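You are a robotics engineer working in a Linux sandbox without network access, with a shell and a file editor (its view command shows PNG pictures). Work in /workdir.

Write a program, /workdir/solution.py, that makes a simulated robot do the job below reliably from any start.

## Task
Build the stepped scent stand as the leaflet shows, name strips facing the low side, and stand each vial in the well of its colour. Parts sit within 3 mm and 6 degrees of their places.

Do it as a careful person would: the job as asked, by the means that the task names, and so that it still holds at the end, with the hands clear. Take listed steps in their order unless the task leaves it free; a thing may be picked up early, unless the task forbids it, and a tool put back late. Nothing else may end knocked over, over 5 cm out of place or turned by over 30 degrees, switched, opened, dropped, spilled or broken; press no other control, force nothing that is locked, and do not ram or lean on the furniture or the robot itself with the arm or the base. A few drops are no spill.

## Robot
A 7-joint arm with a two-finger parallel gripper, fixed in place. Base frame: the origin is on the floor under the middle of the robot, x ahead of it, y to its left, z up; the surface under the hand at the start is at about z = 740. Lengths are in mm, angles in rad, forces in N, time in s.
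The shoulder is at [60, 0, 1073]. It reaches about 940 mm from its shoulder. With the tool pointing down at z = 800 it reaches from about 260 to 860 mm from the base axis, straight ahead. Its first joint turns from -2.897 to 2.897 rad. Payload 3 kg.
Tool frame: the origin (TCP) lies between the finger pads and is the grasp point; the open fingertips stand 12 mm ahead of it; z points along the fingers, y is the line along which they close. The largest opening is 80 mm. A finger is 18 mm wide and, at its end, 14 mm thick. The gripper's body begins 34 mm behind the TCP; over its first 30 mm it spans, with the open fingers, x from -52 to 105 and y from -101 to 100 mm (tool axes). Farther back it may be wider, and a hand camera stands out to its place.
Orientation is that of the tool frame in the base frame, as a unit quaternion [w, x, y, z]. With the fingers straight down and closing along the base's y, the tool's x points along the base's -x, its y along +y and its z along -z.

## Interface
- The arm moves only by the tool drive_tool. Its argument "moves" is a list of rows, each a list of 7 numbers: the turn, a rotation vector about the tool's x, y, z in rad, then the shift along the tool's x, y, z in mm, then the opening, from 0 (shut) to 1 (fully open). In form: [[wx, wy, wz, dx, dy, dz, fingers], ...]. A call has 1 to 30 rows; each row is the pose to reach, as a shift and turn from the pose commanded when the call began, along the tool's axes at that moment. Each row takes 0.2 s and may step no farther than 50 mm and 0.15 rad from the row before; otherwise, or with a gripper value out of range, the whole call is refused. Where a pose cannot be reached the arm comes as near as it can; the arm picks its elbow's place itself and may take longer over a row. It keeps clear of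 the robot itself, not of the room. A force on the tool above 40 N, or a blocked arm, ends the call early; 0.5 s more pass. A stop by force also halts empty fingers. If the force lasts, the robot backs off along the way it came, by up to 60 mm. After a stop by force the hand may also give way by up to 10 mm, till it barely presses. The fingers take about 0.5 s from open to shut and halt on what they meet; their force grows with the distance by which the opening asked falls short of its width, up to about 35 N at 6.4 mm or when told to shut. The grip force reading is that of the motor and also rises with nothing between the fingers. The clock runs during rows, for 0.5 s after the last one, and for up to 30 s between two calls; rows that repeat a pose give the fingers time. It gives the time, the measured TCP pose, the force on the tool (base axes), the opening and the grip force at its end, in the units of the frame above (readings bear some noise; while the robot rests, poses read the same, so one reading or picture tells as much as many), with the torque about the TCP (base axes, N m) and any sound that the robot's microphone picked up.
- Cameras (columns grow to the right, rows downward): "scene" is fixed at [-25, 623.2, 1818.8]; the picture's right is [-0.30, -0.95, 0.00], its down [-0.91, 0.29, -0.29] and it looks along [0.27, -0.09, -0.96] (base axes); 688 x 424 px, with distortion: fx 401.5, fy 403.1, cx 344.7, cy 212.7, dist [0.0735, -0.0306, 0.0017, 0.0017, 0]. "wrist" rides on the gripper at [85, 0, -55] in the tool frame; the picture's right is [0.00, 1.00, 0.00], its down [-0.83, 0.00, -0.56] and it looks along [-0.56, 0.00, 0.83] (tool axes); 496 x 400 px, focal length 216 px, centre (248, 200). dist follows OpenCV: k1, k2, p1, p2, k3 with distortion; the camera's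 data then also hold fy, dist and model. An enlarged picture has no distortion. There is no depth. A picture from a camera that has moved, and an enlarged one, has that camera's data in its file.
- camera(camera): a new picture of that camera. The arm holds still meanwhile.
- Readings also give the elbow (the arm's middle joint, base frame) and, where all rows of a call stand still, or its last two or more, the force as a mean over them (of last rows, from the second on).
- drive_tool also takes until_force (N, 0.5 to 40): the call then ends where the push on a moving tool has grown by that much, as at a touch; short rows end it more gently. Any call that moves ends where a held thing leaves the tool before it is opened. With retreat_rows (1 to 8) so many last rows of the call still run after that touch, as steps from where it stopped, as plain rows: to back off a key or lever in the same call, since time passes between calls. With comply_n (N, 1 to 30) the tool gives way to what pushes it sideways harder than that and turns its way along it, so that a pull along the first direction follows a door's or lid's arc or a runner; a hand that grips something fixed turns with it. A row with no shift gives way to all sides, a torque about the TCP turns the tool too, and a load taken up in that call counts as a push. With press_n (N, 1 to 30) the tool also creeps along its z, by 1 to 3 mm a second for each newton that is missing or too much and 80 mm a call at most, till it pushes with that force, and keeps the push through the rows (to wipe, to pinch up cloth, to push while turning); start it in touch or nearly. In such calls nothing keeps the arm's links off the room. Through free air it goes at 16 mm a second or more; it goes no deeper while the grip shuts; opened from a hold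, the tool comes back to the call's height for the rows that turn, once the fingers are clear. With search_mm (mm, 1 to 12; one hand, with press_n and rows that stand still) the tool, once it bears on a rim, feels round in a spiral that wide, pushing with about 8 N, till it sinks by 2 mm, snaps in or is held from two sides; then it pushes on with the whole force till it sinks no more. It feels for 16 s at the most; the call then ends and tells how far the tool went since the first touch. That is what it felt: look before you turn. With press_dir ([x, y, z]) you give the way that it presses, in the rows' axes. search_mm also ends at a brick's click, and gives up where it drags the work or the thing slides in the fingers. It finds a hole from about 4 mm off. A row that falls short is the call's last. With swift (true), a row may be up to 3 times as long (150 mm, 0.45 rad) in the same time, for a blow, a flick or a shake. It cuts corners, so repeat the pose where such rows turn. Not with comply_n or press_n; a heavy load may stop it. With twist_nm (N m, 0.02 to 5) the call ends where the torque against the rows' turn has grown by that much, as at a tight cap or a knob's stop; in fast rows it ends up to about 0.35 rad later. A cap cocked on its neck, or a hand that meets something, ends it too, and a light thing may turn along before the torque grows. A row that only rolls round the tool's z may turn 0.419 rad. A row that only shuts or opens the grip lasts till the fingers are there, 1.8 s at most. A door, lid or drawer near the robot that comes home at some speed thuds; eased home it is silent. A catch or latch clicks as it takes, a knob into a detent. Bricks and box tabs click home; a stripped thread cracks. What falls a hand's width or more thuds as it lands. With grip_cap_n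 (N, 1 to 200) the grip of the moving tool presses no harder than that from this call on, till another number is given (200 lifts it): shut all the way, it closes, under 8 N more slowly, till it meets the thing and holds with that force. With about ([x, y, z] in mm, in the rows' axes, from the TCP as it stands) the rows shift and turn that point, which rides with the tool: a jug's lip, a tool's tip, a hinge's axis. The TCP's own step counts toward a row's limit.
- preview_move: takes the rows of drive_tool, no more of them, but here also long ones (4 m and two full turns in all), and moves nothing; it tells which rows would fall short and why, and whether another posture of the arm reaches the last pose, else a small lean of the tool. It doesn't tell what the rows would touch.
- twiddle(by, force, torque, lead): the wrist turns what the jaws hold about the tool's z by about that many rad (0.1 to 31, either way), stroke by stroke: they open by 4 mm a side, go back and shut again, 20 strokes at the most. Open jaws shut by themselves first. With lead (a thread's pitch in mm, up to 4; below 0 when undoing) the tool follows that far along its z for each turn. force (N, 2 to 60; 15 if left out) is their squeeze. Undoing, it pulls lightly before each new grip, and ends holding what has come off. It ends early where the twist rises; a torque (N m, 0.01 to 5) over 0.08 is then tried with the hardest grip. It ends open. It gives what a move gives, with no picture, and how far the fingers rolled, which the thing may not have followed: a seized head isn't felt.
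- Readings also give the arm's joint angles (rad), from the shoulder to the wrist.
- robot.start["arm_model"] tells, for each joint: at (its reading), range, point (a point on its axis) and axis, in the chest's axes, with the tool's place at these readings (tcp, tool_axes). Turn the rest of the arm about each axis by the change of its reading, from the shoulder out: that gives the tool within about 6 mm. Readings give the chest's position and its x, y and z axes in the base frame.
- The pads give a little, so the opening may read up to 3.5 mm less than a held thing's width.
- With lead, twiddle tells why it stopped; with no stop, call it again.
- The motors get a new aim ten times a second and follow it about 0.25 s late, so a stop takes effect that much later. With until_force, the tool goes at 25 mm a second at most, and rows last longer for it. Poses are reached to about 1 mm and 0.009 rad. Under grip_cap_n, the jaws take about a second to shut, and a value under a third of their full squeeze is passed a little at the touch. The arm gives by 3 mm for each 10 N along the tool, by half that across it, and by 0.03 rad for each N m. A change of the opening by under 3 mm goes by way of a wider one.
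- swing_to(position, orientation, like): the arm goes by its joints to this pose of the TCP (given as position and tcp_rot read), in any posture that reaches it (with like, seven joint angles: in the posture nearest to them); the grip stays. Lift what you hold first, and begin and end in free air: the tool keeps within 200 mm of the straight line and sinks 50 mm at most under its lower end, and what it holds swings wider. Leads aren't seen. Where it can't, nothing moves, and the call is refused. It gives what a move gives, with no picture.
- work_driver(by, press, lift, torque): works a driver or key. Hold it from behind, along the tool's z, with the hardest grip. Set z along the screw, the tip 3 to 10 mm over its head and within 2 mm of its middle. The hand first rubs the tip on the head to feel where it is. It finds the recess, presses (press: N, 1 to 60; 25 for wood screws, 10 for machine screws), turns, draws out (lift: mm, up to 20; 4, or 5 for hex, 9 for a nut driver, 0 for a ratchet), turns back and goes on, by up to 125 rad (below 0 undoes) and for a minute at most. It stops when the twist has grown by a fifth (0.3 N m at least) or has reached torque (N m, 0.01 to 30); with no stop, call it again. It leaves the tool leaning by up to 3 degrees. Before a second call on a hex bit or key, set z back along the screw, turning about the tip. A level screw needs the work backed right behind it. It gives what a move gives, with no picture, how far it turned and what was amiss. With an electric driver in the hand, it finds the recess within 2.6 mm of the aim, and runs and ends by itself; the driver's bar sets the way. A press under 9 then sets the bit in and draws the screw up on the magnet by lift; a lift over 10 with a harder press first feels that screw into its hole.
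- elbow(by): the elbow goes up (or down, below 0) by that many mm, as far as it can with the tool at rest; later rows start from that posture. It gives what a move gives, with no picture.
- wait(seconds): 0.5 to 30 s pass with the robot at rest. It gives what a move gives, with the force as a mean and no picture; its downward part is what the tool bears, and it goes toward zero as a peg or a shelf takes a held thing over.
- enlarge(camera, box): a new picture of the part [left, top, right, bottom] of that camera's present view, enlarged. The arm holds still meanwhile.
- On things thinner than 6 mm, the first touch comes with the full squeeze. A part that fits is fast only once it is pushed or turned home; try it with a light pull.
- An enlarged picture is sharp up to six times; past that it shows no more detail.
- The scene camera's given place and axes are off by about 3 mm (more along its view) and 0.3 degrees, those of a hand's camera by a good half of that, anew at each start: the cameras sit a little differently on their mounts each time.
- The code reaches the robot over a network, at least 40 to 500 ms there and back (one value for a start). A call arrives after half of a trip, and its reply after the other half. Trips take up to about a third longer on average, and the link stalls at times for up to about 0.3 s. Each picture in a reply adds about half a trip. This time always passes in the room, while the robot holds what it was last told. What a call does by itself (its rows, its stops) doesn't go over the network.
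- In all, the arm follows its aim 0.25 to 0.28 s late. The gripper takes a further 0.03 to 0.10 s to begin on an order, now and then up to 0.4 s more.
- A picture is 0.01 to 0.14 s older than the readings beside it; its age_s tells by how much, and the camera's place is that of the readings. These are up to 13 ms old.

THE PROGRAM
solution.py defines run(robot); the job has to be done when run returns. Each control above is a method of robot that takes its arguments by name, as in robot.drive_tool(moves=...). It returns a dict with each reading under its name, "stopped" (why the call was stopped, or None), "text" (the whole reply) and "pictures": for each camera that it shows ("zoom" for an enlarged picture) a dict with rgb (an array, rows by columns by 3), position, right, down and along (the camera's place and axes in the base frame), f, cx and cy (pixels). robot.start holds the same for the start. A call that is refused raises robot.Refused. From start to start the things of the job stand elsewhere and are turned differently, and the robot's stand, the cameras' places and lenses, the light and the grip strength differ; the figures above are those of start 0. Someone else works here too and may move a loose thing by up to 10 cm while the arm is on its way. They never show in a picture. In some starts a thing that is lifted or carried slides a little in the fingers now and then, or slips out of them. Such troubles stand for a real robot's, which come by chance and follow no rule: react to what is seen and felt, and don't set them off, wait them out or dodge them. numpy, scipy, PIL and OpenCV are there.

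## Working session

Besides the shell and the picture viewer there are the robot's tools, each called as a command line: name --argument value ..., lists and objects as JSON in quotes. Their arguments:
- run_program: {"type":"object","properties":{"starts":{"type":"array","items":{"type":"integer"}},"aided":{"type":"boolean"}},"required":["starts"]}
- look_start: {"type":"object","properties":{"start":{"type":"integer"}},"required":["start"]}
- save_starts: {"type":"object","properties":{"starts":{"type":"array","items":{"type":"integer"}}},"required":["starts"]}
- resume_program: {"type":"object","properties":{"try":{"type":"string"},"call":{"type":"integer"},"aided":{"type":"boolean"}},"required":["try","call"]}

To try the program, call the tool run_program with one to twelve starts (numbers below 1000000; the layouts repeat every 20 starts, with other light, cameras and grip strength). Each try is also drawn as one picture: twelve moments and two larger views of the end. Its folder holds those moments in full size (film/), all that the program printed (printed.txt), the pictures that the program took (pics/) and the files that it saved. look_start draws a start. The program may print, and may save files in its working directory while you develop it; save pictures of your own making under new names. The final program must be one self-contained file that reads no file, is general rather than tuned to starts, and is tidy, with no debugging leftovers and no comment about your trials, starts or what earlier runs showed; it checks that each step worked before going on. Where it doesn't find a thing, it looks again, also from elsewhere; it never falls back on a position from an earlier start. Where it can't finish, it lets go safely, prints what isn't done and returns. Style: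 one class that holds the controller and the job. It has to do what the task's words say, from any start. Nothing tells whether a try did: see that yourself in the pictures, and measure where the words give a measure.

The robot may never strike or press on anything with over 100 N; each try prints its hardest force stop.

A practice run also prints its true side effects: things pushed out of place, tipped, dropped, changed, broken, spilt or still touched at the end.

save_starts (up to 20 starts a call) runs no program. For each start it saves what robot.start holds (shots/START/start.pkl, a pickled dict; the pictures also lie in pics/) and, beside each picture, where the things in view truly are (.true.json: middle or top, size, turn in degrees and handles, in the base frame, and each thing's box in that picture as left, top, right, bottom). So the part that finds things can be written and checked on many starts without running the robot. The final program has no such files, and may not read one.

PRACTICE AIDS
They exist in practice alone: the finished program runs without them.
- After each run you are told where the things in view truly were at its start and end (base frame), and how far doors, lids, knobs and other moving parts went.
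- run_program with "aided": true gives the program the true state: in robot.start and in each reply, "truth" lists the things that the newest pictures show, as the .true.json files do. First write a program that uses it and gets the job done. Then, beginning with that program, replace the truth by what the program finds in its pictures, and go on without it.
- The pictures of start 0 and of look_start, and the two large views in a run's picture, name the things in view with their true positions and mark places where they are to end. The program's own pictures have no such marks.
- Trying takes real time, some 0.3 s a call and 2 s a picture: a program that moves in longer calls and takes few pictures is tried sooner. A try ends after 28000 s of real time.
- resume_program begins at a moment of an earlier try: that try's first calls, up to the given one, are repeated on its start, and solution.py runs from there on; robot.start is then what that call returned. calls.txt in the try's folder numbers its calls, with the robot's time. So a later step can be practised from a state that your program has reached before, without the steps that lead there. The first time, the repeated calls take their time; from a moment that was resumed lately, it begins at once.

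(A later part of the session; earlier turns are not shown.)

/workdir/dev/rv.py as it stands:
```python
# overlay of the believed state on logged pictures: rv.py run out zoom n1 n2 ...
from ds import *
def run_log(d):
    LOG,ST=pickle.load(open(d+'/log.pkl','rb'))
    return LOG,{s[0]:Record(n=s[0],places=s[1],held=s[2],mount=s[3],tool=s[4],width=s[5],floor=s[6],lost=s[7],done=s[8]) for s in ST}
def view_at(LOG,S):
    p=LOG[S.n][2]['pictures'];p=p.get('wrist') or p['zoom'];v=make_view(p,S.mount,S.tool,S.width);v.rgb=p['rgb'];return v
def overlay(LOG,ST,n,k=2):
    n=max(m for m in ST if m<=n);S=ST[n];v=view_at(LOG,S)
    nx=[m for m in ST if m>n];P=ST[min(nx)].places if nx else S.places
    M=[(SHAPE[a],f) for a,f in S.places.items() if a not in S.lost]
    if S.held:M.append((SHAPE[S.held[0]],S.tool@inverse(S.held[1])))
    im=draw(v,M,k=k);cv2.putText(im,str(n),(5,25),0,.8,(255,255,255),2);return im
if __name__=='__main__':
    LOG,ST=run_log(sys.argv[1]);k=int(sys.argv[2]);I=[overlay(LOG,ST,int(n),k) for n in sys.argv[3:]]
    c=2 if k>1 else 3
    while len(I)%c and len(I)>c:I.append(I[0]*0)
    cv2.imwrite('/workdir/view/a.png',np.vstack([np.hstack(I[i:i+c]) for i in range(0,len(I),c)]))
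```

```bash
cd /workdir && cat src/f_job.py | head -450
```

```text
# ---------------------------------------------------------------- the job

TABLE = 740.0
FARTHEST_BEARING = 100 * DEG  # beyond it the arm nears its own stand
SAG = 16.0  # room left under a carried part, in case it slides
TRIES = 15  # moves and setbacks allowed for each part


class StandBuilder:
    """The controller and the job. A step that goes wrong raises RuntimeError and is tried anew."""

    def __init__(self, robot):
        self.robot, self.setbacks = robot, (RuntimeError, robot.Refused)
        start = robot.start
        self.shoulder = start["chest position"] + np.dot(start["arm_model"]["point"][1],
                                                         start["chest axes"])
        self.read(start)
        self.aim, self.opening = self.tool, FULL_OPENING
        self.mount, self.floor = pose(), TABLE
        self.places, self.lost, self.done = {}, set(KIT), set()
        self.unfound, self.searches = set(), 0
        self.snags = []  # where the fingers met something that is no part of the kit
        self.seats = seating(CHEEKS, (-SLOT_X, SLOT_X))
        self.held = self.table = None

    # ------------------------------------------------------------ moving

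    def read(self, reply):
        turn = Rotation.from_quat(np.roll(reply["tcp_rot"], -1)).as_rotvec()
        self.tool, self.width = pose(reply["position"], turn), reply["width"]
        self.joints, self.push = reply["joint angles"], norm(reply["wrist_force"])

    def drive(self, aims, **options):
        """Drives through the poses and tells whether something stopped the arm.

        Rows count from the pose last commanded. The aim stands for that pose, drawn toward
        the measured one, so that each call steers out a part of the last one's error.
        """
        for first in range(0, len(aims), 22):
            batch = aims[first:first + 22]
            rows = [[*turn_of(step), *step[:3, 3], self.opening / FULL_OPENING]
                    for step in inverse(self.aim) @ batch]
            reply = self.robot.drive_tool(moves=np.array(rows).tolist(), **options)
            self.read(reply)
            lag = inverse(batch[-1]) @ self.tool
            astray = reply["stopped"] or norm(lag[:3, 3]) > 12 or norm(turn_of(lag)) > 0.04
            steered = batch[-1] @ pose(0.6 * lag[:3, 3], 0.4 * turn_of(lag))
            self.aim = self.tool if astray else steered
            if self.held and self.width < self.held.width - 5:
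                name = self.held.name
                self.places[name], self.held = self.held_place(), None
                self.lost.add(name)
                raise RuntimeError(f"the {name} slipped out")
            if astray:
                return True
        return False

    def follow(self, path, stride=35.0, **touch):
        aims = paced([self.aim, *path], stride, 0.125)
        if self.drive(aims + aims[-1:], **touch):
            raise RuntimeError("the arm did not get through")

    def settle(self, target, tolerance):
        """Comes down to a pose, or to a touch, steering out what the joints' friction leaves."""
        way = inverse(self.aim) @ target
        if norm(way[:3, 3]) > 9 or norm(turn_of(way)) > 0.05:
            self.follow([raised(target, 5)], 15, until_force=6)
        for height in (2.5, 0, 0, 0, 0, 0):
            if self.drive([raised(target, height)]):
                raise RuntimeError("the arm did not get through")
            slant = norm(turn_of(inverse(target) @ self.tool))
            miss = max(norm((self.tool - target)[:2, 3]), 70 * slant)
            if self.push > 7 or height == 0 and miss < tolerance:
                break

    def lower(self, height, stride, **touch):
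        """Goes straight down to a height of the TCP, or till it touches."""
        bottom = raised(self.aim, height - self.tool[2, 3])
        self.drive(paced([self.aim, bottom], stride, 0.1), **touch)

    def press(self, aims, force, **options):
        self.drive(aims, press_n=force, press_dir=(-self.aim[2, :3]).tolist(), **options)

    def feel_in(self, height):
        """Lowers the held part into its seat, giving way sideways; tells whether it got down."""
        self.lower(height - 5, 2, until_force=8, comply_n=1.5)
        if self.tool[2, 3] > height + 1.5:
            self.press([self.aim] * 8, 8, comply_n=1.5)
        if height + 5 < self.tool[2, 3] < height + 18:
            self.press([self.aim] * 3, 8, search_mm=3.5)
            self.press([self.aim] * 5, 8, comply_n=1.5)
        return self.tool[2, 3] < height + 2.5

    def right_elbow(self):
        """Brings the elbow back on top where it has drifted aside."""
        for _ in range(3):
            if abs(self.joints[2]) > 0.4:
                self.read(self.robot.elbow(by=100))
                self.aim = self.tool
        if abs(self.joints[2]) > 1:
            self.rise(self.floor + CEILING - self.aim[2, 3])
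            like = np.multiply(self.joints, (0, 0, 0, 1, 0, 1, 1))
            like[0] = to_polar(self.shoulder, self.tool)[0]
            quaternion = np.roll(Rotation.from_rotvec(turn_of(self.tool)).as_quat(), 1)
            with suppress(self.robot.Refused):
                self.read(self.robot.swing_to(position=self.tool[:3, 3].tolist(),
                                              orientation=quaternion.tolist(), like=like.tolist()))
            self.aim = self.tool

    def set_fingers(self, opening):
        if opening != self.opening:
            self.opening = opening
            self.drive([self.aim] * 2)

    def room(self, without=(), places=None):
        return Record(shoulder=self.shoulder, floor=self.floor, obstacles=self.snags + [
            (SHAPE[name].body, place) for name, place in (places or self.places).items()
            if name not in without and name not in self.lost])

    def held_place(self):
        return self.tool @ inverse(self.held.pose)

    def load(self):
        """The bodies that move with the tool; the held part also as far down as it may slide."""
        load = [(HAND, pose()), (fingers(round(max(self.width, self.opening))), pose())]
        for sag in (0, SAG) if self.held else ():
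            place = raised(self.held_place(), -sag)
            load.append((SHAPE[self.held.name].body, inverse(self.tool) @ place))
        return load

    def rise(self, least=0.0):
        """Goes straight up into free air, slowly at first."""
        top = free_above(self.room(), self.load(), raised(self.aim, max(least, 0)))
        height = top[2, 3] - self.aim[2, 3]
        if height > 1:
            first = raised(self.aim, min(20, height))
            if self.drive(paced([self.aim, first], 4, 0.1) + paced([first, top], 20, 0.1)):
                raise RuntimeError("the arm was stopped on its way up")

    def travel(self, target, opening):
        """Goes to the lowest free pose straight above a target."""
        self.rise()
        self.right_elbow()
        self.opening = 0 if self.held else opening
        room, load = self.room(), self.load()
        path = route(room, load, free_above(room, load, self.aim), free_above(room, load, target))
        if path is None:
            raise RuntimeError("there is no free way")
        self.follow(path)

    # ------------------------------------------------------------ looking

    def picture(self):
        """A view from the hand camera; it also shows how the held part sits in the fingers."""
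        picture = self.robot.camera(camera="wrist")["pictures"]["wrist"]
        view = make_view(picture, self.mount, self.tool, self.width)
        if self.held:
            shape, back = SHAPE[self.held.name], inverse(self.tool)
            in_hand = Record(**{**vars(view), "camera": back @ view.camera})
            blockers = [(solid, back @ place) for solid, place in self.room().obstacles]
            slide = fit_in_hand(shape, inverse(self.held.pose), in_hand, blockers, -back[:3, 2])
            self.held.pose = self.held.pose @ inverse(slide)
            cover(view.clear, view, apply(self.held_place(), shape.body.points))
        return view

    def views_from(self, spots):
        """Views from spots given as bearing, distance and height over the table."""
        views = []
        for bearing, distance, height in spots:
            bearing = np.clip(bearing, -FARTHEST_BEARING, FARTHEST_BEARING)
            polar = bearing, max(distance, 370), self.floor + height + 40 * bool(self.held), 0, 0, 0
            with suppress(*self.setbacks):  # a view from short of the spot serves as well
                self.travel(from_polar(self.shoulder, polar, 30), FULL_OPENING)
            views.append(self.picture())
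        return views

    def views_round(self, place):
        """Three views of a place, from other spots at each search."""
        x, y, _ = place[:3, 3] - self.shoulder
        bearing, distance = np.arctan2(y, x), np.hypot(x, y)
        self.rise(self.floor + 200 - self.aim[2, 3])
        return self.views_from([
            (bearing + 90 * np.sin(angle) / distance, distance + 70 * np.cos(angle), 230)
            for angle in np.array([-60, 180, 60]) * DEG + self.searches])

    def survey(self):
        """Views of all the table round the place that the scene camera looks at."""
        scene = self.robot.start["pictures"]["scene"]
        eye, along = np.array(scene["position"]), np.array(scene["along"])
        x, y, _ = eye + along * (self.floor - eye[2]) / along[2] - self.shoulder
        middle = np.arctan2(y, x)
        way, near, far = ((45, 410, 650), (60, 480, 740))[self.searches % 2]
        way *= DEG if to_polar(self.shoulder, self.tool)[0] < middle else -DEG
        self.rise(self.floor + 290 - self.aim[2, 3])
        return self.views_from([(middle + a, near, 290) for a in np.linspace(-way, way, 5)]
                               + [(middle - a, far, 310) for a in np.linspace(-way, way, 6)])

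    def assembly(self, names, guess):
        """The first of some things at a guessed place, with what it carries.

        Gives the members (shape, pose) that show where it is, and what may hide them.
        """
        name, riders = names[0], self.riders(names[0])
        carried = [(SHAPE[rider], guess @ inverse(self.places[name]) @ self.places[rider])
                   for rider in riders if rider not in self.lost]
        return ([(SHAPE[name], guess)] + [rider for rider in carried if rider[0] is SHELF],
                self.room([*names, *riders]).obstacles
                + [(shape.body, place) for shape, place in carried if shape is not SHELF])

    def examine(self, name, guess, views, spread):
        """Fits a thing to the views; gives its pose and how well the edges agree."""
        members, blockers = self.assembly([name], guess)
        found = fit(members, views, blockers, self.floor, spread)
        found.pose = found.motion @ guess
        if SHAPE[name] is VIAL and self.is_in_well(found.pose):
            found.score += 0.25 * ring_masked(found.pose, views, blockers)
        return found

    def is_in_well(self, place):
        return place[2, 2] > 0.98 and any(
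            norm((self.places[carrier] @ seat - place)[:3, 3]) < 5
            for carrier, seat in self.seats.values() if carrier in ROWS and carrier in self.places)

    def second_opinion(self, name, found, views):
        """A fit, or a clearly better one a little to its side or one well farther along."""
        beside = circle(12, 0, sides=5) if found.score < PLAIN else []
        along = [x * found.pose[:3, 0] for x in WELLS if x and name in ("base", *ROWS)]
        for shifts in (beside, along):
            fits = [self.examine(name, pose(shift) @ found.pose, views, ROUGH) for shift in shifts]
            better = [other for other in fits if other.amount > 35
                      and weight_of_evidence(other) > 1.15 * weight_of_evidence(found)]
            found = max(better, key=weight_of_evidence, default=found)
        return found

    def painted(self, names, place, views):
        """How well the colours at a place fit each of some things of one shape."""
        members, blockers = self.assembly(names, place)
        colours = colours_at(apply(place, SHAPE[names[0]].skin), views,
                             blockers + [(shape.body, frame) for shape, frame in members])
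        return np.array([paint_share(colours, PAINT[name]) for name in names])

    def riders(self, name):
        """The parts that a thing carries."""
        if name == "rack" and name in self.places:
            feet = apply(self.places[name], corners((-RACK_X, RACK_X), [0], [RACK_FLOOR]))
            return [cheek for cheek in CHEEKS
                    if cheek in self.places and norm(self.places[cheek][:3, 3] - feet).min() < 5]
        parts = [part for part in self.done if self.seats[part][0] == name]
        return parts + [rider for part in parts for rider in self.riders(part)]

    def is_built_in(self, name):
        return name in CHEEKS and name in self.done and not self.done.isdisjoint(ROWS)

    def note(self, name, place):
        """Notes where a thing is; what it carries has gone along."""
        for rider in self.riders(name):
            self.places[rider] = place @ inverse(self.places[name]) @ self.places[rider]
        self.places[name] = place
        self.lost.discard(name)

    def review(self, views, near, needed=(), least=ABSENT):
        """Brings the things near a place up to date, and tells which of them are gone.

        A thing is gone with less than the least score, a needed one unless it is seen for sure.
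        """
        gone = []
        for name in [name for name in KIT if name in self.places and name not in self.lost]:
            if (self.is_built_in(name) or any(name in self.riders(other) for other in self.lost)
                    or name not in needed and norm((self.places[name] - near)[:2, 3]) > 230):
                continue
            place = self.places[name]
            level = any(norm((rest - place)[2, :3]) < 1e-3 for rest in SHAPE[name].rests)
            found = self.examine(name, place, views, CLOSE if level else LOOSE)
            if found.amount < (35 if name in needed else 70):
                continue
            if name in needed:
                found = self.second_opinion(name, found, views)
            unseated = name in needed and name in self.done and not self.is_seated(name, found.pose)
            if unseated or found.score < (SURE if name in needed else least):
                gone.append(name)
                self.lost.add(name)
            elif found.score > SURE and (name in needed or name not in self.done):
                self.note(name, found.pose)
        return gone

    def look(self, *needed):
        gone = self.review([self.picture()], self.tool, needed)
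        if gone:
            raise RuntimeError("not seen where it was: " + ", ".join(gone))

    def slots(self):
        """The poses in which a cheek can stand in the base or the rack."""
        boards = ("base", SLOT_X, SLOT_FLOOR), ("rack", RACK_X, RACK_FLOOR)
        return [self.places[board] @ pose((side * x, 0, floor), yaw * Z)
                for (board, x, floor), yaw, side in product(boards, (0, np.pi), (-1, 1))
                if board not in self.lost]

    def sightings(self, names, chart, rest, floor):
        """Poses on a floor at which the outline and the colour of one of some things show."""
        shape = SHAPE[names[0]]
        for guess in sweep(chart, shape, rest, floor):
            faces_robot = guess[:3, 1] @ (guess[:3, 3] - self.shoulder) >= 0
            near_base = norm((guess - self.places.get("base", guess))[:3, 3]) <= 600
            if shape is LEAFLET and not (faces_robot and near_base):
                continue
            if self.painted(names, guess, chart.views).max() > 0.25:
                yield guess

    def level_finds(self, names, chart, fallen):
        """Fits of lost things of one shape that rest level on the table, in a slot or a seat."""
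        shape, rests = SHAPE[names[0]], [pose()]
        guesses = [self.places[name] for name in names if name in self.places]
        if shape is CHEEK:
            racked = self.sightings(names, chart, pose(), self.floor + RACK_FLOOR)
            guesses, rests = [*self.slots(), *islice(racked, 4)], []
        if fallen and names[0] in self.seats:
            guesses, rests = guesses + [self.goal(name) for name in names], shape.rests
        for rest in rests:
            guesses += islice(self.sightings(names, chart, rest, self.floor), 2 * len(names) + 5)
        for shelf in [rider for rider in self.riders(names[0]) if rider in ROWS]:
            seat = self.seats[shelf][1]
            guesses += [guess @ pose(turn=yaw * Z) @ inverse(seat) for yaw in (0, np.pi)
                        for guess in sweep(chart, SHELF, pose(), self.floor + seat[2, 3], 2)]
        finds = sorted((self.examine(names[0], guess, chart.views, ROUGH) for guess in guesses),
                       key=weight_of_evidence, reverse=True)
        return finds + [self.second_opinion(names[0], found, chart.views) for found in finds[:2]]

    def paint_layers(self, name, views):
        things = [(SHAPE[other].body, place, PAINT[other]) for other, place in self.places.items()
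                  if other not in self.lost]
        return [stray_paint(view, PAINT[name], things) for view in views]

    def askew_finds(self, name, chart, level):
        """Fits of a part that has come to lie on or against other things."""
        def merit(found):
            sunk = -clearance(shape.body, found.pose, self.room().obstacles, self.floor, 0)
            found.overlap = overlap(shape, found.pose, views, layers)
            if shape is VIAL:  # only its cap is painted all over
                cap = self.painted([name], found.pose, views)[0]
                found.overlap = 0.7 * found.overlap + 0.6 * cap
            return found.score * found.amount ** 0.5 * found.overlap / (1 + (sunk / 15) ** 2)

        shape, last = SHAPE[name], np.array([*self.places[name][:2, 3], self.floor])
        views, layers = chart.views, self.paint_layers(name, chart.views)
        guesses = tumble(shape, views, layers, last - (220, 220, 0), last + (220, 220, 170))
        tops = {round(apply(place, solid.points)[:, 2].max() / 4) * 4
                for solid, place in self.room().obstacles
                if solid is SHELF.body or solid is BASE.body}
        level = level + [self.examine(name, guess, views, ASKEW)
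                         for top, rest in product(tops, shape.rests if shape is VIAL else [])
                         for guess in islice(self.sightings([name], chart, rest, top), 5)]
        guesses += [found.pose for found in sorted(level, key=merit)[-8:]]
        for kept, varied in ((12, 0), (6, 3), (10, 0), (4, 2), (8, 0), (3, 0), (0, 0)):
            finds = sorted((self.examine(name, guess, views, ASKEW) for guess in guesses),
                           key=merit, reverse=True)
            guesses = [found.pose for found in finds[:kept]]
            guesses += [best @ change for best in guesses[:varied] for change in lookalikes(shape)]
        for found in finds:
            found.score -= 0.1  # a fit with more freedom has to be clearly better
        return [found for found in finds if found.overlap > 0.7
                and clearance(shape.body, found.pose, [], self.floor, 0) > -5]

    def search(self, views, fallen):
        """Looks for the lost things in the views: upright on the table, or fallen anyhow."""
        eyes = np.array([view.camera[:2, 3] for view in views])
        chart = make_chart(views, eyes.min(0) - 250, eyes.max(0) + 400)
        for shape in (BASE, SHELF, CHEEK, RACK, LEAFLET, VIAL):
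            names = [name for name in KIT if name in self.lost and SHAPE[name] is shape]
            if not names:
                continue
            finds = self.level_finds(names, chart, fallen)
            for name in names:
                if fallen and name in self.seats and name in self.places:
                    finds += self.askew_finds(name, chart, finds)
            riders = [rider for other in self.lost for rider in self.riders(other)]
            taken, kept, merits = self.room(riders + [*CHEEKS] * (shape is SHELF)).obstacles, [], []
            for found in sorted(finds, key=weight_of_evidence, reverse=True):
                clear_of_well = raised(found.pose, WELL_DEPTH * (shape is VIAL))
                if (found.amount > 40
                        and clearance(shape.body, clear_of_well, taken, -np.inf, 0) > -3.5):
                    merit = [self.likelihood(name, found, views) for name in names]
                    if any(merit):
                        taken.append((shape.body, found.pose))
                        kept.append(found.pose)
                        merits.append(merit)
            for k, i in zip(*linear_sum_assignment(np.reshape(merits, (-1, len(names))), True)):
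                if merits[k][i]:
                    self.note(names[i], self.right_way_round(names[i], kept[k], views, fallen))

    def likelihood(self, name, found, views):
        """How well a fit passes for a thing; the farther from its last place, the more is asked."""
        way = norm((found.pose - self.places.get(name, found.pose))[:2, 3])
        merit = found.score * self.painted([name], found.pose, views)[0]
        if merit < ABSENT or found.score < DOUBTFUL + min(way, 450) / 2400:
            return 0.0
        if name in ROWS and found.pose[2, 2] < 0.5 and overlap(
                SHELF, found.pose, views, self.paint_layers(name, views)) < 0.6:
            return 0.0
        return merit * found.amount ** 0.2 / (1 + way / 5000)

    def right_way_round(self, name, place, views, fallen):
        """Settles the half turns that a board's outline leaves open."""
        def wells_seen(place):
            return sum(paint_share(colours_at(apply(place, circle(15.8, 16, x)), views,
                                              [(SHELF.body, place)]), paint)
                       for x, paint in zip(WELLS, ROWS[name][:2]))

        options = [place, place @ pose(turn=np.pi * Z)]
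        if name in ("base", "rack"):
            before = self.places.get(name, place)
            return max(options, key=lambda option: option[:3, 0] @ before[:3, 0])
        if name not in ROWS:
            return place
        options += [option @ pose(16 * Z, np.pi * X) for option in options if fallen]
        return max(options, key=lambda option: wells_seen(option) - 0.15 * option[2, 2])

    def find_kit(self):
        """Finds the kit, the table's height and the error of the hand camera's mount."""
        views, boards = [], {"base", *CHEEKS, *ROWS}
        while self.lost and self.searches < 2 + bool(self.lost & boards):
            views = (views if self.searches == 1 else []) + self.survey()
            self.searches += 1
            for _ in range(2):  # what was found with a wrong mount is not kept
                self.places, self.lost = {}, set(KIT)
                self.search(views, fallen=False)
                self.calibrate(views)
                self.calibrate(views)
            for name in self.places:
                self.places[name] = self.examine(name, self.places[name], views, CLOSE).pose
            self.search(views, fallen=False)
        if self.lost & boards:
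            raise RuntimeError("not found: " + ", ".join(sorted(self.lost)))
        things = self.room().obstacles
        feet = np.vstack([apply(place, solid.points)[:, :2] for solid, place in things])
        self.table = Record(views=views, things=things, rim=ConvexHull(feet).equations)

    def calibrate(self, views):
        names = [name for name in self.places if SHAPE[name] is not CHEEK
                 and name not in ("rack", "leaflet")]
        members = [(SHAPE[name], self.places[name]) for name in names]
        self.mount, rise, motions = calibrate(members, views, self.room(names).obstacles,
                                              self.floor, self.mount)
        self.floor += rise
        motions = dict(zip(names, motions))
        for name, place in self.places.items():
            self.places[name] = motions.get(name, pose(rise * Z)) @ place
        for view in views:
            view.camera = view.given @ self.mount

    def find_lost(self):
```

```bash
cd /workdir && sed -n 450,815p src/f_job.py
```

```text
    def find_lost(self):
        """Looks for the lost things round where they were last, then all over the table."""
        def go_through(views, near):
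            carriers = [name for name in KIT if self.lost.intersection(self.riders(name))]
            self.review(views, near, ["base", *carriers])
            self.search(views, fallen=True)
            if self.review(views, near, least=DOUBTFUL):
                self.search(views, fallen=True)

        views, tried = [], []
        for name in [name for name in KIT if name in self.lost and name in self.places]:
            place = self.places[name]
            if name in self.lost and all(norm((place - other)[:2, 3]) > 100 for other in tried):
                tried.append(place)
                views += self.views_round(place)
                go_through(views, place)
        if self.lost:
            go_through(views + self.survey(), self.places["base"])
        self.searches += 1
        self.unfound = set(self.lost)
        self.done = {name for name in self.done if self.is_built_in(name) or self.is_seated(name)}

    def goal(self, name, places=None):
        carrier, seat = self.seats[name]
        return (places or self.places)[carrier] @ seat

    def is_seated(self, name, place=None):
        if name in self.lost or name not in self.places:
            return False
        miss = inverse(self.goal(name)) @ (self.places[name] if place is None else place)
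        angle = np.arccos(min(miss[2, 2], 1)) if SHAPE[name] is VIAL else norm(turn_of(miss))
        centre = SHAPE[name].body.centre
        return norm(apply(miss, centre) - centre) < 3.5 and angle < 6 * DEG

    # ------------------------------------------------------------ planning

    def cost_in_turn(self, name, place, enough=EASY, cleared=False):
        """What it will cost to seat a part from a place (None: its seat) when its turn comes.

        cleared leaves out the vials that are still loose then.
        """
        order, places = list(self.seats), dict(self.places)
        for earlier in order[:order.index(name)]:
            if earlier not in self.done:
                places[earlier] = self.goal(earlier, places)
        loose = [later for later in order[order.index(name):] if cleared and SHAPE[later] is VIAL]
        goal = self.goal(name, places)
        move = choose_grasp(self.room([name, *loose], places), SHAPE[name],
                            goal if place is None else place, goal, enough)
        return move.cost if move else np.inf

    def choose_seating(self):
        """Picks the stand's low side and the cheeks' order so that the hand has most room."""
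        def trouble(name):
            cost = self.cost_in_turn(name, self.places[name], 1)
            return cost if cost < EASY else min(
                cost, self.cost_in_turn(name, self.places[name], 1, cleared=True) + EASY,
                self.cost_in_turn(name, None) + 2 * AWKWARD, 20 * AWKWARD)

        def total(base, seats, count=None):
            self.places["base"], self.seats = base, seats
            return sum(trouble(name) for name in list(seats)[:count] if name not in self.lost)

        orders = [seating(CHEEKS[::i], (-k * SLOT_X, k * SLOT_X)) for i in (1, -1) for k in (1, -1)]
        options = [(base, min(orders, key=lambda seats: total(base, seats, len(CHEEKS))))
                   for base in (self.places["base"], self.places["base"] @ pose(turn=np.pi * Z))]
        self.places["base"], self.seats = min(options, key=lambda option: total(*option))

    def free_spots(self, name, near, keep_clear=(), rest=None):
        """Poses for a part on bare table within easy reach, the near and roomy ones first.

        Unless a way to rest is given, it stands upright there, a cheek in a free slot.
        """
        solid, spots = SHAPE[name].body, []
        obstacles = self.room([name]).obstacles + list(keep_clear)
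        if name in CHEEKS and rest is None:
            yield from (slot for slot in self.slots() if norm((slot - near)[:3, 3]) > 10
                        and clearance(solid, raised(slot, 15), obstacles, -np.inf, 0) >= 0)
            return
        yaws, border = range(0, 360, 45), 70 if SHAPE[name] is VIAL else 10
        if rest is None:
            rest, yaws, border = pose(), (0, 90) if name in ROWS else [0], 20
        for yaw in yaws if name in CHEEKS else ():  # a cheek may also lie on the base
            spot = self.places["base"] @ pose(22 * Z, yaw * DEG * Z) @ rest
            spot[:2, 3] -= (apply(spot, solid.centre) - self.places["base"][:3, 3])[:2]
            if clearance(solid, raised(spot, 10), obstacles, -np.inf, 8) >= 8:
                yield spot
        for distance in range(400, 741, 20):
            for bearing in np.arange(-FARTHEST_BEARING, FARTHEST_BEARING, 20 / distance):
                spot = pose((*self.shoulder[:2], self.floor), bearing * Z) @ pose(distance * X)
                if max(self.table.rim @ (*spot[:2, 3], 1)) > -border:
                    continue
                for turned in [spot @ pose(turn=yaw * DEG * Z) @ rest for yaw in yaws]:
                    space = clearance(solid, turned, obstacles, -np.inf, 70)
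                    if space > 15:
                        spots.append((norm((spot - near)[:2, 3]) - 4 * space, turned))
        offered = []
        for _, spot in sorted(spots, key=lambda entry: entry[0]):
            if all(norm((spot - other)[:3] @ (40, 40, 40, 1)) > 39 for other in offered):
                under = apply(spot, solid.points) * (1, 1, 0) + self.floor * Z
                colours = colours_at(under, self.table.views, self.table.things)
                if len(colours) == 0 or paint_share(colours, "table") > 0.9:
                    offered.append(spot)
                    yield spot

    def loose_vials(self):
        return [name for name in self.places
                if SHAPE[name] is VIAL and name not in self.done | self.lost]

    def plan(self, name, goal, fixed=()):
        """The first move toward getting a part to a goal: it may be to clear a vial away."""
        shape, start = SHAPE[name], self.places[name]
        loose = [vial for vial in self.loose_vials() if vial not in (name, *fixed)]
        move = choose_grasp(self.room([name]), shape, start, goal)
        if not move or move.cost > EASY:
            cleared = self.room([name, *loose])
            better = (choose_grasp(cleared, shape, start, goal)
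                      or shape is SHELF and choose_drag(cleared, start, goal))
            if better and (not move or better.cost + EASY < move.cost):
                swept = [(shape.body, better.goal)] + [
                    (solid, end.tool) for end in (better.take, better.put)
                    for solid in (HAND, fingers(end.opening))]
                space = {vial: clearance(VIAL.body, self.places[vial], swept, -np.inf, 9)
                         for vial in loose}
                if min(space.values(), default=9) < 8:
                    return self.plan_aside(min(space, key=space.get), swept, (name, *fixed)) or (
                        move and Record(name=name, **vars(move)))
                move = better
        return move and Record(name=name, **vars(move))

    def easy_spots(self, name, keep_clear=()):
        """Free spots from where a part is easy to seat."""
        least = self.cost_in_turn(name, None)
        return (spot for spot in islice(self.free_spots(name, self.places[name], keep_clear), 25)
                if self.cost_in_turn(name, spot) < least + EASY)

    def plan_aside(self, name, keep_clear=(), fixed=()):
        """The first move toward getting a part to an easy spot."""
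        moves = (self.plan(name, spot, fixed) for spot in self.easy_spots(name, keep_clear))
        return next(filter(None, moves), None)

    def plan_turn(self, name):
        """The first move toward setting a fallen part down so that the hand can right it.

        Failing that, it is set down in another way, to go on from there.
        """
        def leads_on(spot):
            return any(choose_grasp(room, shape, spot, end, np.inf, 2 * AWKWARD) for end in ends)

        def differs(spot):
            return norm((spot - start)[2, :3]) > 0.05 and spot[2, 2] > start[2, 2] - 0.3

        shape, start, room = SHAPE[name], self.places[name], self.room([name])
        ends = [self.goal(name), *islice(self.easy_spots(name), 8)]
        cleared = self.room([name, *self.loose_vials()])
        grasps = [grasp for grasp in shape.grasps
                  if stance(cleared, start, shape.twins, grasp, TAKING_PLAYS)]
        moves = (self.plan(name, spot) for suits in (leads_on, differs)
                 for rest in rests_from(shape, start, grasps)
                 for spot in islice(self.free_spots(name, start, rest=rest), 120) if suits(spot))
        return next(filter(None, moves), None)

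    def next_move(self, name):
        """The next move for the part in turn; a later part that it would shut in goes first."""
        for later in self.seats:
            if later != name and later not in self.done | self.lost and later not in CHEEKS:
                cost = self.cost_in_turn(later, self.places[later], AWKWARD, cleared=True)
                move = cost > AWKWARD and self.plan_aside(later)
                if move and move.name == later and not move.drags and cost - EASY > max(
                        move.cost, self.cost_in_turn(later, move.goal)):
                    return move
        return (self.plan(name, self.goal(name)) or self.plan_aside(name)
                or self.places[name][2, 2] < 0.99 and self.plan_turn(name))

    # ------------------------------------------------------------ handling

    def reach_for(self, move):
        """Brings the open fingers to a part, looking on the way."""
        name, take = move.name, move.take
        self.travel(take.tool, take.opening)
        for height in (32, 24, 0):
            self.look(name)
            tool = self.places[name] @ take.twin @ move.grasp.pose
            shift = norm((tool - take.tool)[:3, 3])
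            if shift > 6 or shift > 1.5 and not stance(
                    self.room([name]), self.places[name], [take.twin], move.grasp,
                    [take.opening - move.grasp.width]):
                raise RuntimeError(f"the grasp no longer suits the {name}")
            if height:
                self.settle(raised(tool, height), 1)
            if height == 24:
                self.lower(tool[2, 3], 3, until_force=5)
        if norm((self.tool - tool)[:3, 3]) > 4:
            self.snags.append((fingers(take.opening), raised(self.tool, -5)))
            raise RuntimeError(f"the fingers did not get to the {name}")

    def take(self, move):
        """Grips the part that the fingers are round and lifts it."""
        name, grasp = move.name, move.grasp
        self.set_fingers(0)
        if abs(self.width + 1 - grasp.width) > 3.5:
            self.set_fingers(move.take.opening)
            self.lost.add(name)
            raise RuntimeError(f"the fingers missed the {name}")
        offset = inverse(self.places.pop(name) @ move.take.twin @ grasp.pose) @ self.tool
        self.snags = []
        self.held = Record(name=name, width=grasp.width, misses=0, bias=np.zeros(3), tried=[],
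                           pose=grasp.pose @ pose(offset[:3, 3] * (1, 0, 1), turn_of(offset) * Y))
        self.rise(20)

    def drag(self, move):
        """Draws a shelf along the table with the fingertips on it."""
        self.lost.add(move.name)
        self.places[move.name] = move.goal
        end = pose((move.put.tool - move.take.tool)[:3, 3]) @ self.aim
        self.press([self.aim] * 4 + paced([self.aim, end], 5, 0.1), 3)

    def put(self, spot=None):
        """Sets the held part down at a spot, or else in its seat, and lets go."""
        name, shape = self.held.name, SHAPE[self.held.name]
        needed = [self.seats[name][0]] if spot is None else []

        def aim(twins):
            goal = self.goal(name) if spot is None else spot
            put = stance(self.room(), goal, twins, self.held, LEAVING_PLAYS, slack=1.5)
            if not put:
                raise RuntimeError(f"the hand has no room to set the {name} down")
            return Record(goal=goal, **vars(put))

        put = aim(shape.twins)
        self.travel(put.tool, 0)
        self.look(*needed)
        self.follow([raised(aim([put.twin]).tool, 26)], 15, until_force=6)
        self.look(*needed)
        put = aim([put.twin])
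        self.settle(pose(self.held.bias) @ raised(put.tool, 19 if shape is SHELF else 14.5), 0.6)
        above = self.tool
        if not (self.feel_in(put.tool[2, 3]) and self.lies_home(put.goal)):
            pushed = (self.tool - above)[:3, 3] * (1, 1, 0)
            self.held.bias = 0.7 * self.held.bias + pushed / max(norm(pushed) / 1.2, 1)
            raise RuntimeError(f"the {name} does not go in")
        self.let_go(put.goal, put.opening)
        spread = (CLOSE if shape is VIAL else LOOSE) if needed else ROUGH
        found = self.examine(name, put.goal, [self.picture()], spread)
        if found.amount > 35:
            if found.score < DOUBTFUL or needed and not self.is_seated(name, found.pose):
                self.lost.add(name)
                raise RuntimeError(f"the {name} is not seen as it was set down")
            if not needed:
                self.places[name] = found.pose

    def lies_home(self, goal):
        """Whether both ends of the held board are down."""
        shape = SHAPE[self.held.name]
        if shape is VIAL:
            return True
        self.picture()
        return np.ptp(shape.body.points @ (self.held_place() - goal)[2, :3]) < 6.5

    def let_go(self, place, opening):
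        self.places[self.held.name], self.held = place, None
        self.set_fingers(opening)
        self.rise(20)

    def put_aside(self):
        """Sets the held part down on a free spot other than the one tried last."""
        held, shape = self.held, SHAPE[self.held.name]
        place = self.held_place()
        for rest in [None] + (rests_from(shape, place, [held]) if place[2, 2] < 0.9 else []):
            for spot in islice(self.free_spots(held.name, place, held.tried, rest), 60):
                if stance(self.room(), spot, shape.twins, held, LEAVING_PLAYS):
                    held.tried = [(shape.body, spot)]
                    return self.put(spot)
        held.tried = []
        raise RuntimeError(f"there is no room to set the {held.name} down")

    def put_again(self, name):
        """Goes on after a miss: the second calls for a search, the third for a new grasp."""
        self.held.misses += 1
        self.rise()
        self.look()
        if self.held.name != name or self.held.misses % 5 == 4:
            self.put_aside()
        elif self.held.misses % 5 == 2:
            self.lost.add("base")
        else:
            self.put()

    # ------------------------------------------------------------ the job

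    def step(self, name):
        """Makes one move toward seating a part."""
        needed = {name, self.seats[name][0], "base"}
        if self.lost - (self.unfound - needed):
            self.find_lost()
        if self.lost & needed:
            raise RuntimeError("not found: " + ", ".join(self.lost & needed))
        if name != self.to_do()[0]:
            return None
        if self.held:
            return self.put_again(name)
        if self.is_seated(name):
            return None
        move = not self.riders(name) and self.next_move(name)
        if not move:
            self.snags = []
            self.lost.add(name)
            raise RuntimeError(f"the {name} cannot be got at")
        self.reach_for(move)
        if move.drags:
            return self.drag(move)
        self.take(move)
        to_seat = np.allclose(move.goal, self.goal(name), atol=(0.1, 0.1, 0.1, 10))
        return self.put(None if move.name == name and to_seat else move.goal)

    def inspect(self):
        """Looks the finished stand over; what is not in its seat is to be done again."""
        self.review(self.views_round(self.places["base"]), self.places["base"], ROWS)
        if self.lost - self.unfound:
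            self.find_lost()
        self.done = {name for name in self.done if self.is_seated(name)}

    def to_do(self):
        return [name for name in self.seats if name not in self.done]

    def build(self):
        self.find_kit()
        self.choose_seating()
        tries = dict.fromkeys(self.seats, TRIES)
        while self.to_do() and tries[self.to_do()[0]]:
            name = self.to_do()[0]
            tries[name] -= 1
            try:
                self.step(name)
                if self.is_seated(name):
                    self.done.add(name)
                if not self.to_do():
                    self.inspect()
            except self.setbacks as setback:
                print(f"At the {name}: {setback}.")

    def leave(self):
        """Sets down what is still held and takes the hand clear."""
        for _ in range(3):
            if self.held:
                with suppress(*self.setbacks):
                    self.put_aside()
        with suppress(*self.setbacks):
            if self.held:
                self.lower(self.floor, 4, until_force=4)
                self.let_go(self.held_place(), self.held.width + 12)
        with suppress(*self.setbacks):
            self.rise(self.floor + 230 - self.aim[2, 3])

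    def run(self):
        try:
            self.build()
        except Exception as trouble:  # whatever it is, the hand has to end empty and clear
            print(f"Stopped: {trouble!r}.")
        self.leave()
        left = ", ".join(self.to_do())
        print(f"Not done: {left}." if left else "The stand is built and filled.")


def run(robot):
    StandBuilder(robot).run()
```

```bash
cd /workdir && cat dev/seg.sh; ls runs | tail -8; ls runs/039*234* | head; cat dev/pn.py
```

```text
#!/bin/bash
awk -v a=$2 -v b=$3 '$1>=a&&$1<=b' runs/$1/dbg.txt | grep -v "${4:- ex review\|ex search\|fit <}" | sed -E "s/ +/ /g;s/q \[[^]]*\] //;s/, 'press_dir': \[[^]]*\]//;s/[',]//g;s/ \. drive//" | cut -c1-150
038_start1155
038_start201
038_start206
038_start211
039_start222
039_start226
039_start230
039_start234
calls.txt
dbg.txt
film
film.png
log.pkl
pics
printed.txt
solution.py
_P = dict(cheek=0, shelf=0, vial=0.0)
_B1 = _B
class _B(_B1):
    seen = ()
    def put(s, spot=None):
        if not hasattr(s, 'rng'): s.rng = np.random.default_rng(int(abs(s.robot.start['position'][0]) * 10))
        n = s.held.name
        if spot is not None or n in s.seen or 'vial' not in n or n.split()[0] in ('green', 'orange', 'blue'): return super().put(spot)
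        s.seen += (n,)
        for _ in range(500):
            p = s.places['base'] @ pose((*s.rng.uniform(-190, 190, 2), 0)); p[:3, :3] = s.held_place()[:3, :3]
            if 15 < gap(VIAL.body, p, BASE.body, s.places['base'], 99) < 45 and clearance(VIAL.body, p, s.room().obstacles, -np.inf, 20) > 14 and posture(s.shoulder, raised(p @ s.held.pose, 150)).spare > 10: break
        s.travel(p @ s.held.pose, 0)
        a = s.rng.uniform(0, 6.28); w = np.array([np.cos(a), np.sin(a), 0]) * .12
        rows = [[*(w * i), 0, 0, -8 * i, 0 if i < 3 else .45] for i in (1, 2, 3, 3, 3)]
        s.read(s.robot.drive_tool(moves=np.array(rows).tolist())); s.aim = s.tool
        D('DROP', n, s.held_place()[:3, 3]); s.drive([s.aim] * 3); s.drive([s.aim] * 3)
```

```bash
cd /workdir && dev/seg.sh 039_start234 500 535 | head -70; ls runs/039_start234/pics | awk -F_ '$1>=490 && $1<=540' | grep png
```

```text
500 . elbow 0 {by: 100} [-22.3 473.3 1028.1] F [0.9 -0.2 0.3] w 79.5 t 1075.5 
501 7 [102.4 479.5 1030.3] F [0.6 0.1 -0.9] w 79.5 t 1077.8 
503 11 [334.6 392.6 1029.7] F [0.1 -0.3 0.5] w 79.5 t 1081.6 
505 11 [495.2 204.2 1027.9] F [-0.4 0.3 -1.5] w 79.5 t 1085.2 
507 11 [538.5 -43.4 1029.4] F [-0.4 -1.0 -0.1] w 79.5 t 1088.9 
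509 . elbow 0 {by: 100} [538.6 -43.2 1029.3] F [-0.1 -0.4 -0.7] w 79.5 t 1090.8 
510 . elbow 0 {by: 100} [538.6 -43.2 1029.4] F [-0.2 0.1 0.8] w 79.5 t 1092.0 
511 . elbow 0 {by: 100} [538.6 -43.2 1029.4] F [-0.2 -1.1 -0.3] w 79.5 t 1093.2 
512 11 [797.0 -66.8 1050.5] F [0.3 -0.4 0.0] w 79.5 t 1096.5 
514 . elbow 0 {by: 100} [796.9 -66.3 1050.9] F [0.6 0.3 0.0] w 79.5 t 1098.5 
515 12 [760.3 240.8 1048.1] F [-0.4 0.0 -0.1] w 79.5 t 1101.8 
517 12 [602.4 503.3 1048.7] F [-0.4 0.1 -0.6] w 79.5 t 1105.8 
519 12 [349.7 679.1 1049.7] F [-0.3 -0.1 0.0] w 79.5 t 1109.7 
521 12 [48.9 741.4 1048.1] F [-0.9 -0.3 -0.3] w 79.5 t 1113.6 
523 7 [-66.5 729.1 1048.7] F [0.1 -0.1 -0.3] w 79.5 t 1116.5 
524 ex second_opinion base [378.8 532. 739.4] 0.56 3642 paint 0.92/0 [-12. -0. 0.] [-0. 0. 0.]
524 ex second_opinion base [378.8 532. 739.4] 0.57 3671 paint 0.92/0 [ -3.7 -11.4 0. ] [-0. 0. -0.]
524 ex second_opinion base [378.8 532. 739.4] 0.54 3747 paint 0.92/0 [ 9.7 -7. 0. ] [-0. 0. 0.]
524 ex second_opinion base [378.8 532. 739.4] 0.56 3677 paint 0.92/0 [9.7 7. 0. ] [-0. 0. 0.]
524 ex second_opinion base [378.8 531.9 739.4] 0.55 3682 paint 0.92/0 [-3.7 11.4 0. ] [-0. 0. 0.]
524 ex second_opinion base [346.6 572.9 739.4] 0.32 4018 paint 0.56/0 [-0.1 0. 0. ] [-0. 0. -0.]
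524 ex second_opinion base [411.2 491. 739.4] 0.36 3495 paint 0.65/0 [ 0.2 -0.1 0. ] [-0. 0. 0.]
524 ex <genexpr> black vial [388.9 597.2 739.4] 0.25 99 paint 0.26/0 [-2.6 -1.6 -0. ] [ 0. -0. -0.]
524 ex <genexpr> black vial [270.2 277.2 750.7] 0.34 126 paint 0.97/0 [-3.3 2.5 0. ] [-0. -0. -1.1]
524 ex <genexpr> black vial [216.2 331.2 750.7] 0.38 119 paint 1.00/0 [-5.3 4.5 -0. ] [-0. -0. -0.4]
524 ex <genexpr> black vial [524.9 244.5 750.7] 0.24 205 paint 0.17/0 [ 1.4 -2.2 -0. ] [ 0. 0. -2.1]
524 ex <genexpr> black vial [ 22.3 865.2 750.7] 0.34 396 paint 0.41/0 [-7.2 6.5 0. ] [-0. 0. -0.1]
524 ex <genexpr> black vial [ 84.6 909.4 750.7] 0.31 424 paint 0.34/0 [-4.9 8.6 0. ] [-0. -0. 2.1]
524 ex <genexpr> black vial [313. 484.4 750.7] 0.34 218 paint 0.35/0 [1.5 1.6 0. ] [-0. -0. 1.]
524 ex second_opinion black vial [ 37.8 875.7 750.7] 0.26 410 paint 0.06/0 [ 3.6 10.4 0. ] [-0. 0. 0.8]
524 ex second_opinion black vial [ 37.4 875.3 750.7] 0.26 409 paint 0.06/0 [11.4 -1.4 0. ] [0. 0. 1.]
524 ex second_opinion black vial [ 13.3 878.3 750.7] 0.33 368 paint 0.06/0 [0.7 6. 0. ] [-0. 0. 0.9]
524 ex second_opinion black vial [ 22.2 865.2 750.7] 0.34 395 paint 0.41/0 [9.6 7. 0. ] [-0. 0. -0.1]
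524 ex second_opinion black vial [ 22.3 865.3 750.7] 0.33 396 paint 0.41/0 [-3.7 11.4 0. ] [-0. 0. -0.1]
524 ex second_opinion black vial [ 95.5 895.2 750.7] 0.22 441 paint 0.40/0 [ -1.1 -14.2 0. ] [ 0. -0. -1.7]
524 ex second_opinion black vial [ 84.1 909.8 750.7] 0.31 424 paint 0.34/0 [ -4.2 -11. 0. ] [ 0. -0. 0.9]
524 ex second_opinion black vial [ 84. 909.8 750.7] 0.31 423 paint 0.34/0 [ 9.1 -6.7 -0. ] [0. 0. 0.8]
524 ex second_opinion black vial [ 84.1 909.7 750.7] 0.31 424 paint 0.34/0 [ 9.2 7.4 -0. ] [-0. 0. 0.9]
524 ex second_opinion black vial [ 84.1 909.7 750.7] 0.31 424 paint 0.34/0 [-4.2 11.8 -0. ] [-0. -0. 0.8]
524 ex askew_finds black vial [625.7 577.9 763. ] 0.40 192 paint 0.68/0 [ 2.3 5.1 -8.3] [ 1.7 1.7 -0.1]
524 ex askew_finds black vial [270.7 277.3 755.6] 0.32 125 paint 0.97/0 [ -4.8 0.5 -15.7] [ 0.2 0.5 -1.2]
524 ex askew_finds black vial [216.4 331.7 757.2] 0.35 120 paint 1.00/0 [ -3.1 -1. -14.1] [0.8 0.6 2.9]
524 ex askew_finds black vial [ 195.2 1032.1 795. ] 0.22 174 paint 0.18/0 [-12.3 -4.6 3. ] [0.2 6.8 0. ]
524 ex askew_finds black vial [345.6 573.5 792.2] 0.44 65 paint 0.85/0 [-1.8 2.8 0.2] [ 0.8 1.1 -0. ]
524 ex askew_finds black vial [495.8 253.2 792.4] 0.23 244 paint 0.33/0 [ 4.3 -1.6 -10.9] [-2.2 -6. 0. ]
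524 ex askew_finds black vial [580.1 585.8 812.6] 0.21 303 paint 0.30/0 [-7.4 3.1 9.3] [ 0.8 0.4 -1.7]
524 ex askew_finds black vial [583.9 567.1 792.9] 0.24 314 paint 0.46/0 [-17.6 -3.6 -10.4] [-0.6 0.4 -0.7]
524 ex askew_finds black vial [219.3 331.5 791.4] 0.22 113 paint 1.00/0 [ -2.2 0.7 -11.9] [ 0.4 1. -0.7]
524 ex askew_finds black vial [344.9 501.8 828.2] 0.22 86 paint 0.50/0 [-0.6 -4.9 4.2] [-3.2 -1.1 -0. ]
524 ex askew_finds black vial [433.5 330.7 852.5] 0.25 270 paint 0.24/0 [ 2.1 -2.1 17.2] [-3.4 3. -4.2]
524 ex askew_finds black vial [382.6 170.1 835.7] 0.24 93 paint 1.00/0 [ 1.1 -0.7 0.4] [ 0.1 0.1 -0.4]
524 ex askew_finds black vial [419.9 132.6 834.9] 0.30 74 paint 1.00/0 [ 0.4 1.9 -0.4] [0.3 0.3 2.3]
524 ex askew_finds black vial [673.2 540.7 877.4] 0.31 98 paint 0.27/0 [-2.3 -0. 6.1] [ 2.7 -3.5 1. ]
524 ex askew_finds black vial [1098.8 -257. 866. ] 0.32 48 paint 0.57/0 [-2.7 2.3 -5.3] [ 1.4 -1. -0.1]
524 ex askew_finds black vial [673.4 468. 874.3] 0.24 146 paint 0.32/0 [-0.1 -0.7 3. ] [-0.7 -0.8 1.1]
524 ex askew_finds black vial [ 659.2 -275.1 873.5] 0.25 68 paint 1.00/0 [-0.2 -1.9 2.2] [-1.3 -1.2 1.1]
524 ex <genexpr> black vial [269.9 277.3 748.2] 0.34 126 paint 0.97/0 [-0.8 0. -7.3] [ 0.2 0.2 -0. ]
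524 ex <genexpr> black vial [269.5 277.3 745.7] 0.34 128 paint 0.97/0 [-0.6 0.1 -5. ] [ 0.6 0.6 -0.1]
524 ex <genexpr> black vial [ 82.2 912.7 746.8] 0.29 350 paint 0.40/0 [-2.4 3.3 -3.8] [-1. 1.7 2.6]
524 ex <genexpr> black vial [ 82.2 912.7 746.8] 0.29 350 paint 0.40/0 [-2.4 3.3 -3.8] [-1. 1.7 2.6]
524 ex <genexpr> black vial [215.9 331.4 749.5] 0.37 122 paint 1.00/0 [-0.5 -0.4 -7.6] [-0.4 -0.4 0.2]
524 ex <genexpr> black vial [215.8 331.2 746.1] 0.38 123 paint 1.00/0 [-0.4 -0. -4.6] [-0.3 -0.3 0.1]
524 ex <genexpr> black vial [ 21.7 867. 748.2] 0.29 325 paint 0.44/0 [-0.6 1.7 -2.5] [ 0.2 -0.2 0.7]
524 ex <genexpr> black vial [ 21.7 867. 748.2] 0.29 325 paint 0.44/0 [-0.6 1.7 -2.5] [ 0.2 -0.2 0.7]
524 ex <genexpr> black vial [215.7 331.2 745.4] 0.38 123 paint 1.00/0 [-0.2 -0.2 -4.1] [-0.6 -0.6 0. ]
524 ex <genexpr> black vial [215.7 331. 743.8] 0.37 124 paint 1.00/0 [-0. -0.2 -2.2] [-0.1 -0.1 0. ]
524 ex <genexpr> black vial [269.4 277.3 744.6] 0.34 128 paint 0.97/0 [-0.4 0.1 -3.7] [ 0.3 0.3 -0. ]
524 ex <genexpr> black vial [ 21.7 867.2 748. ] 0.29 319 paint 0.43/0 [-0. 0.2 -0.2] [ 0.1 -0.1 0.1]
524 ex <genexpr> black vial [ 21.7 867.2 748. ] 0.29 319 paint 0.43/0 [-0. 0.2 -0.2] [ 0.1 -0.1 0.1]
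524 ex <genexpr> black vial [269.3 277.4 743.4] 0.34 128 paint 0.97/0 [-0.3 0.1 -2.2] [ 0. 0. -0.]
492_wrist.png
494_wrist.png
496_wrist.png
498_wrist.png
502_wrist.png
506_wrist.png
511_wrist.png
513_wrist.png
520_wrist.png
522_wrist.png
526_wrist.png
530_wrist.png
539_wrist.png
```

```bash
cd /workdir && cat dev/rv2.py | head -60; cat dev/mont.py
```

```text
from rv import *
I=[]
for a in sys.argv[2:]:
    d,n=a.split(':');LOG,ST=run_log('runs/'+d);I.append(overlay(LOG,ST,int(n),2))
k=float(sys.argv[1]);I=[cv2.resize(i,None,fx=k/2,fy=k/2,interpolation=cv2.INTER_AREA) for i in I]
c=2 if len(I) in(2,4) else 3
while len(I)%c and len(I)>c:I.append(I[0]*0)
cv2.imwrite('/workdir/view/a.png',np.vstack([np.hstack(I[i:i+c]) for i in range(0,len(I),c)]))
import sys,numpy as np
from PIL import Image
out=sys.argv[1];nc=int(sys.argv[2]);fs=sys.argv[3:]
ims=[Image.open(f).convert('RGB') for f in fs]
w=max(i.width for i in ims);h=max(i.height for i in ims)
M=Image.new('RGB',(w*nc,h*((len(ims)+nc-1)//nc)))
for k,i in enumerate(ims):M.paste(i,(k%nc*w,k//nc*h))
M.save(out)
```

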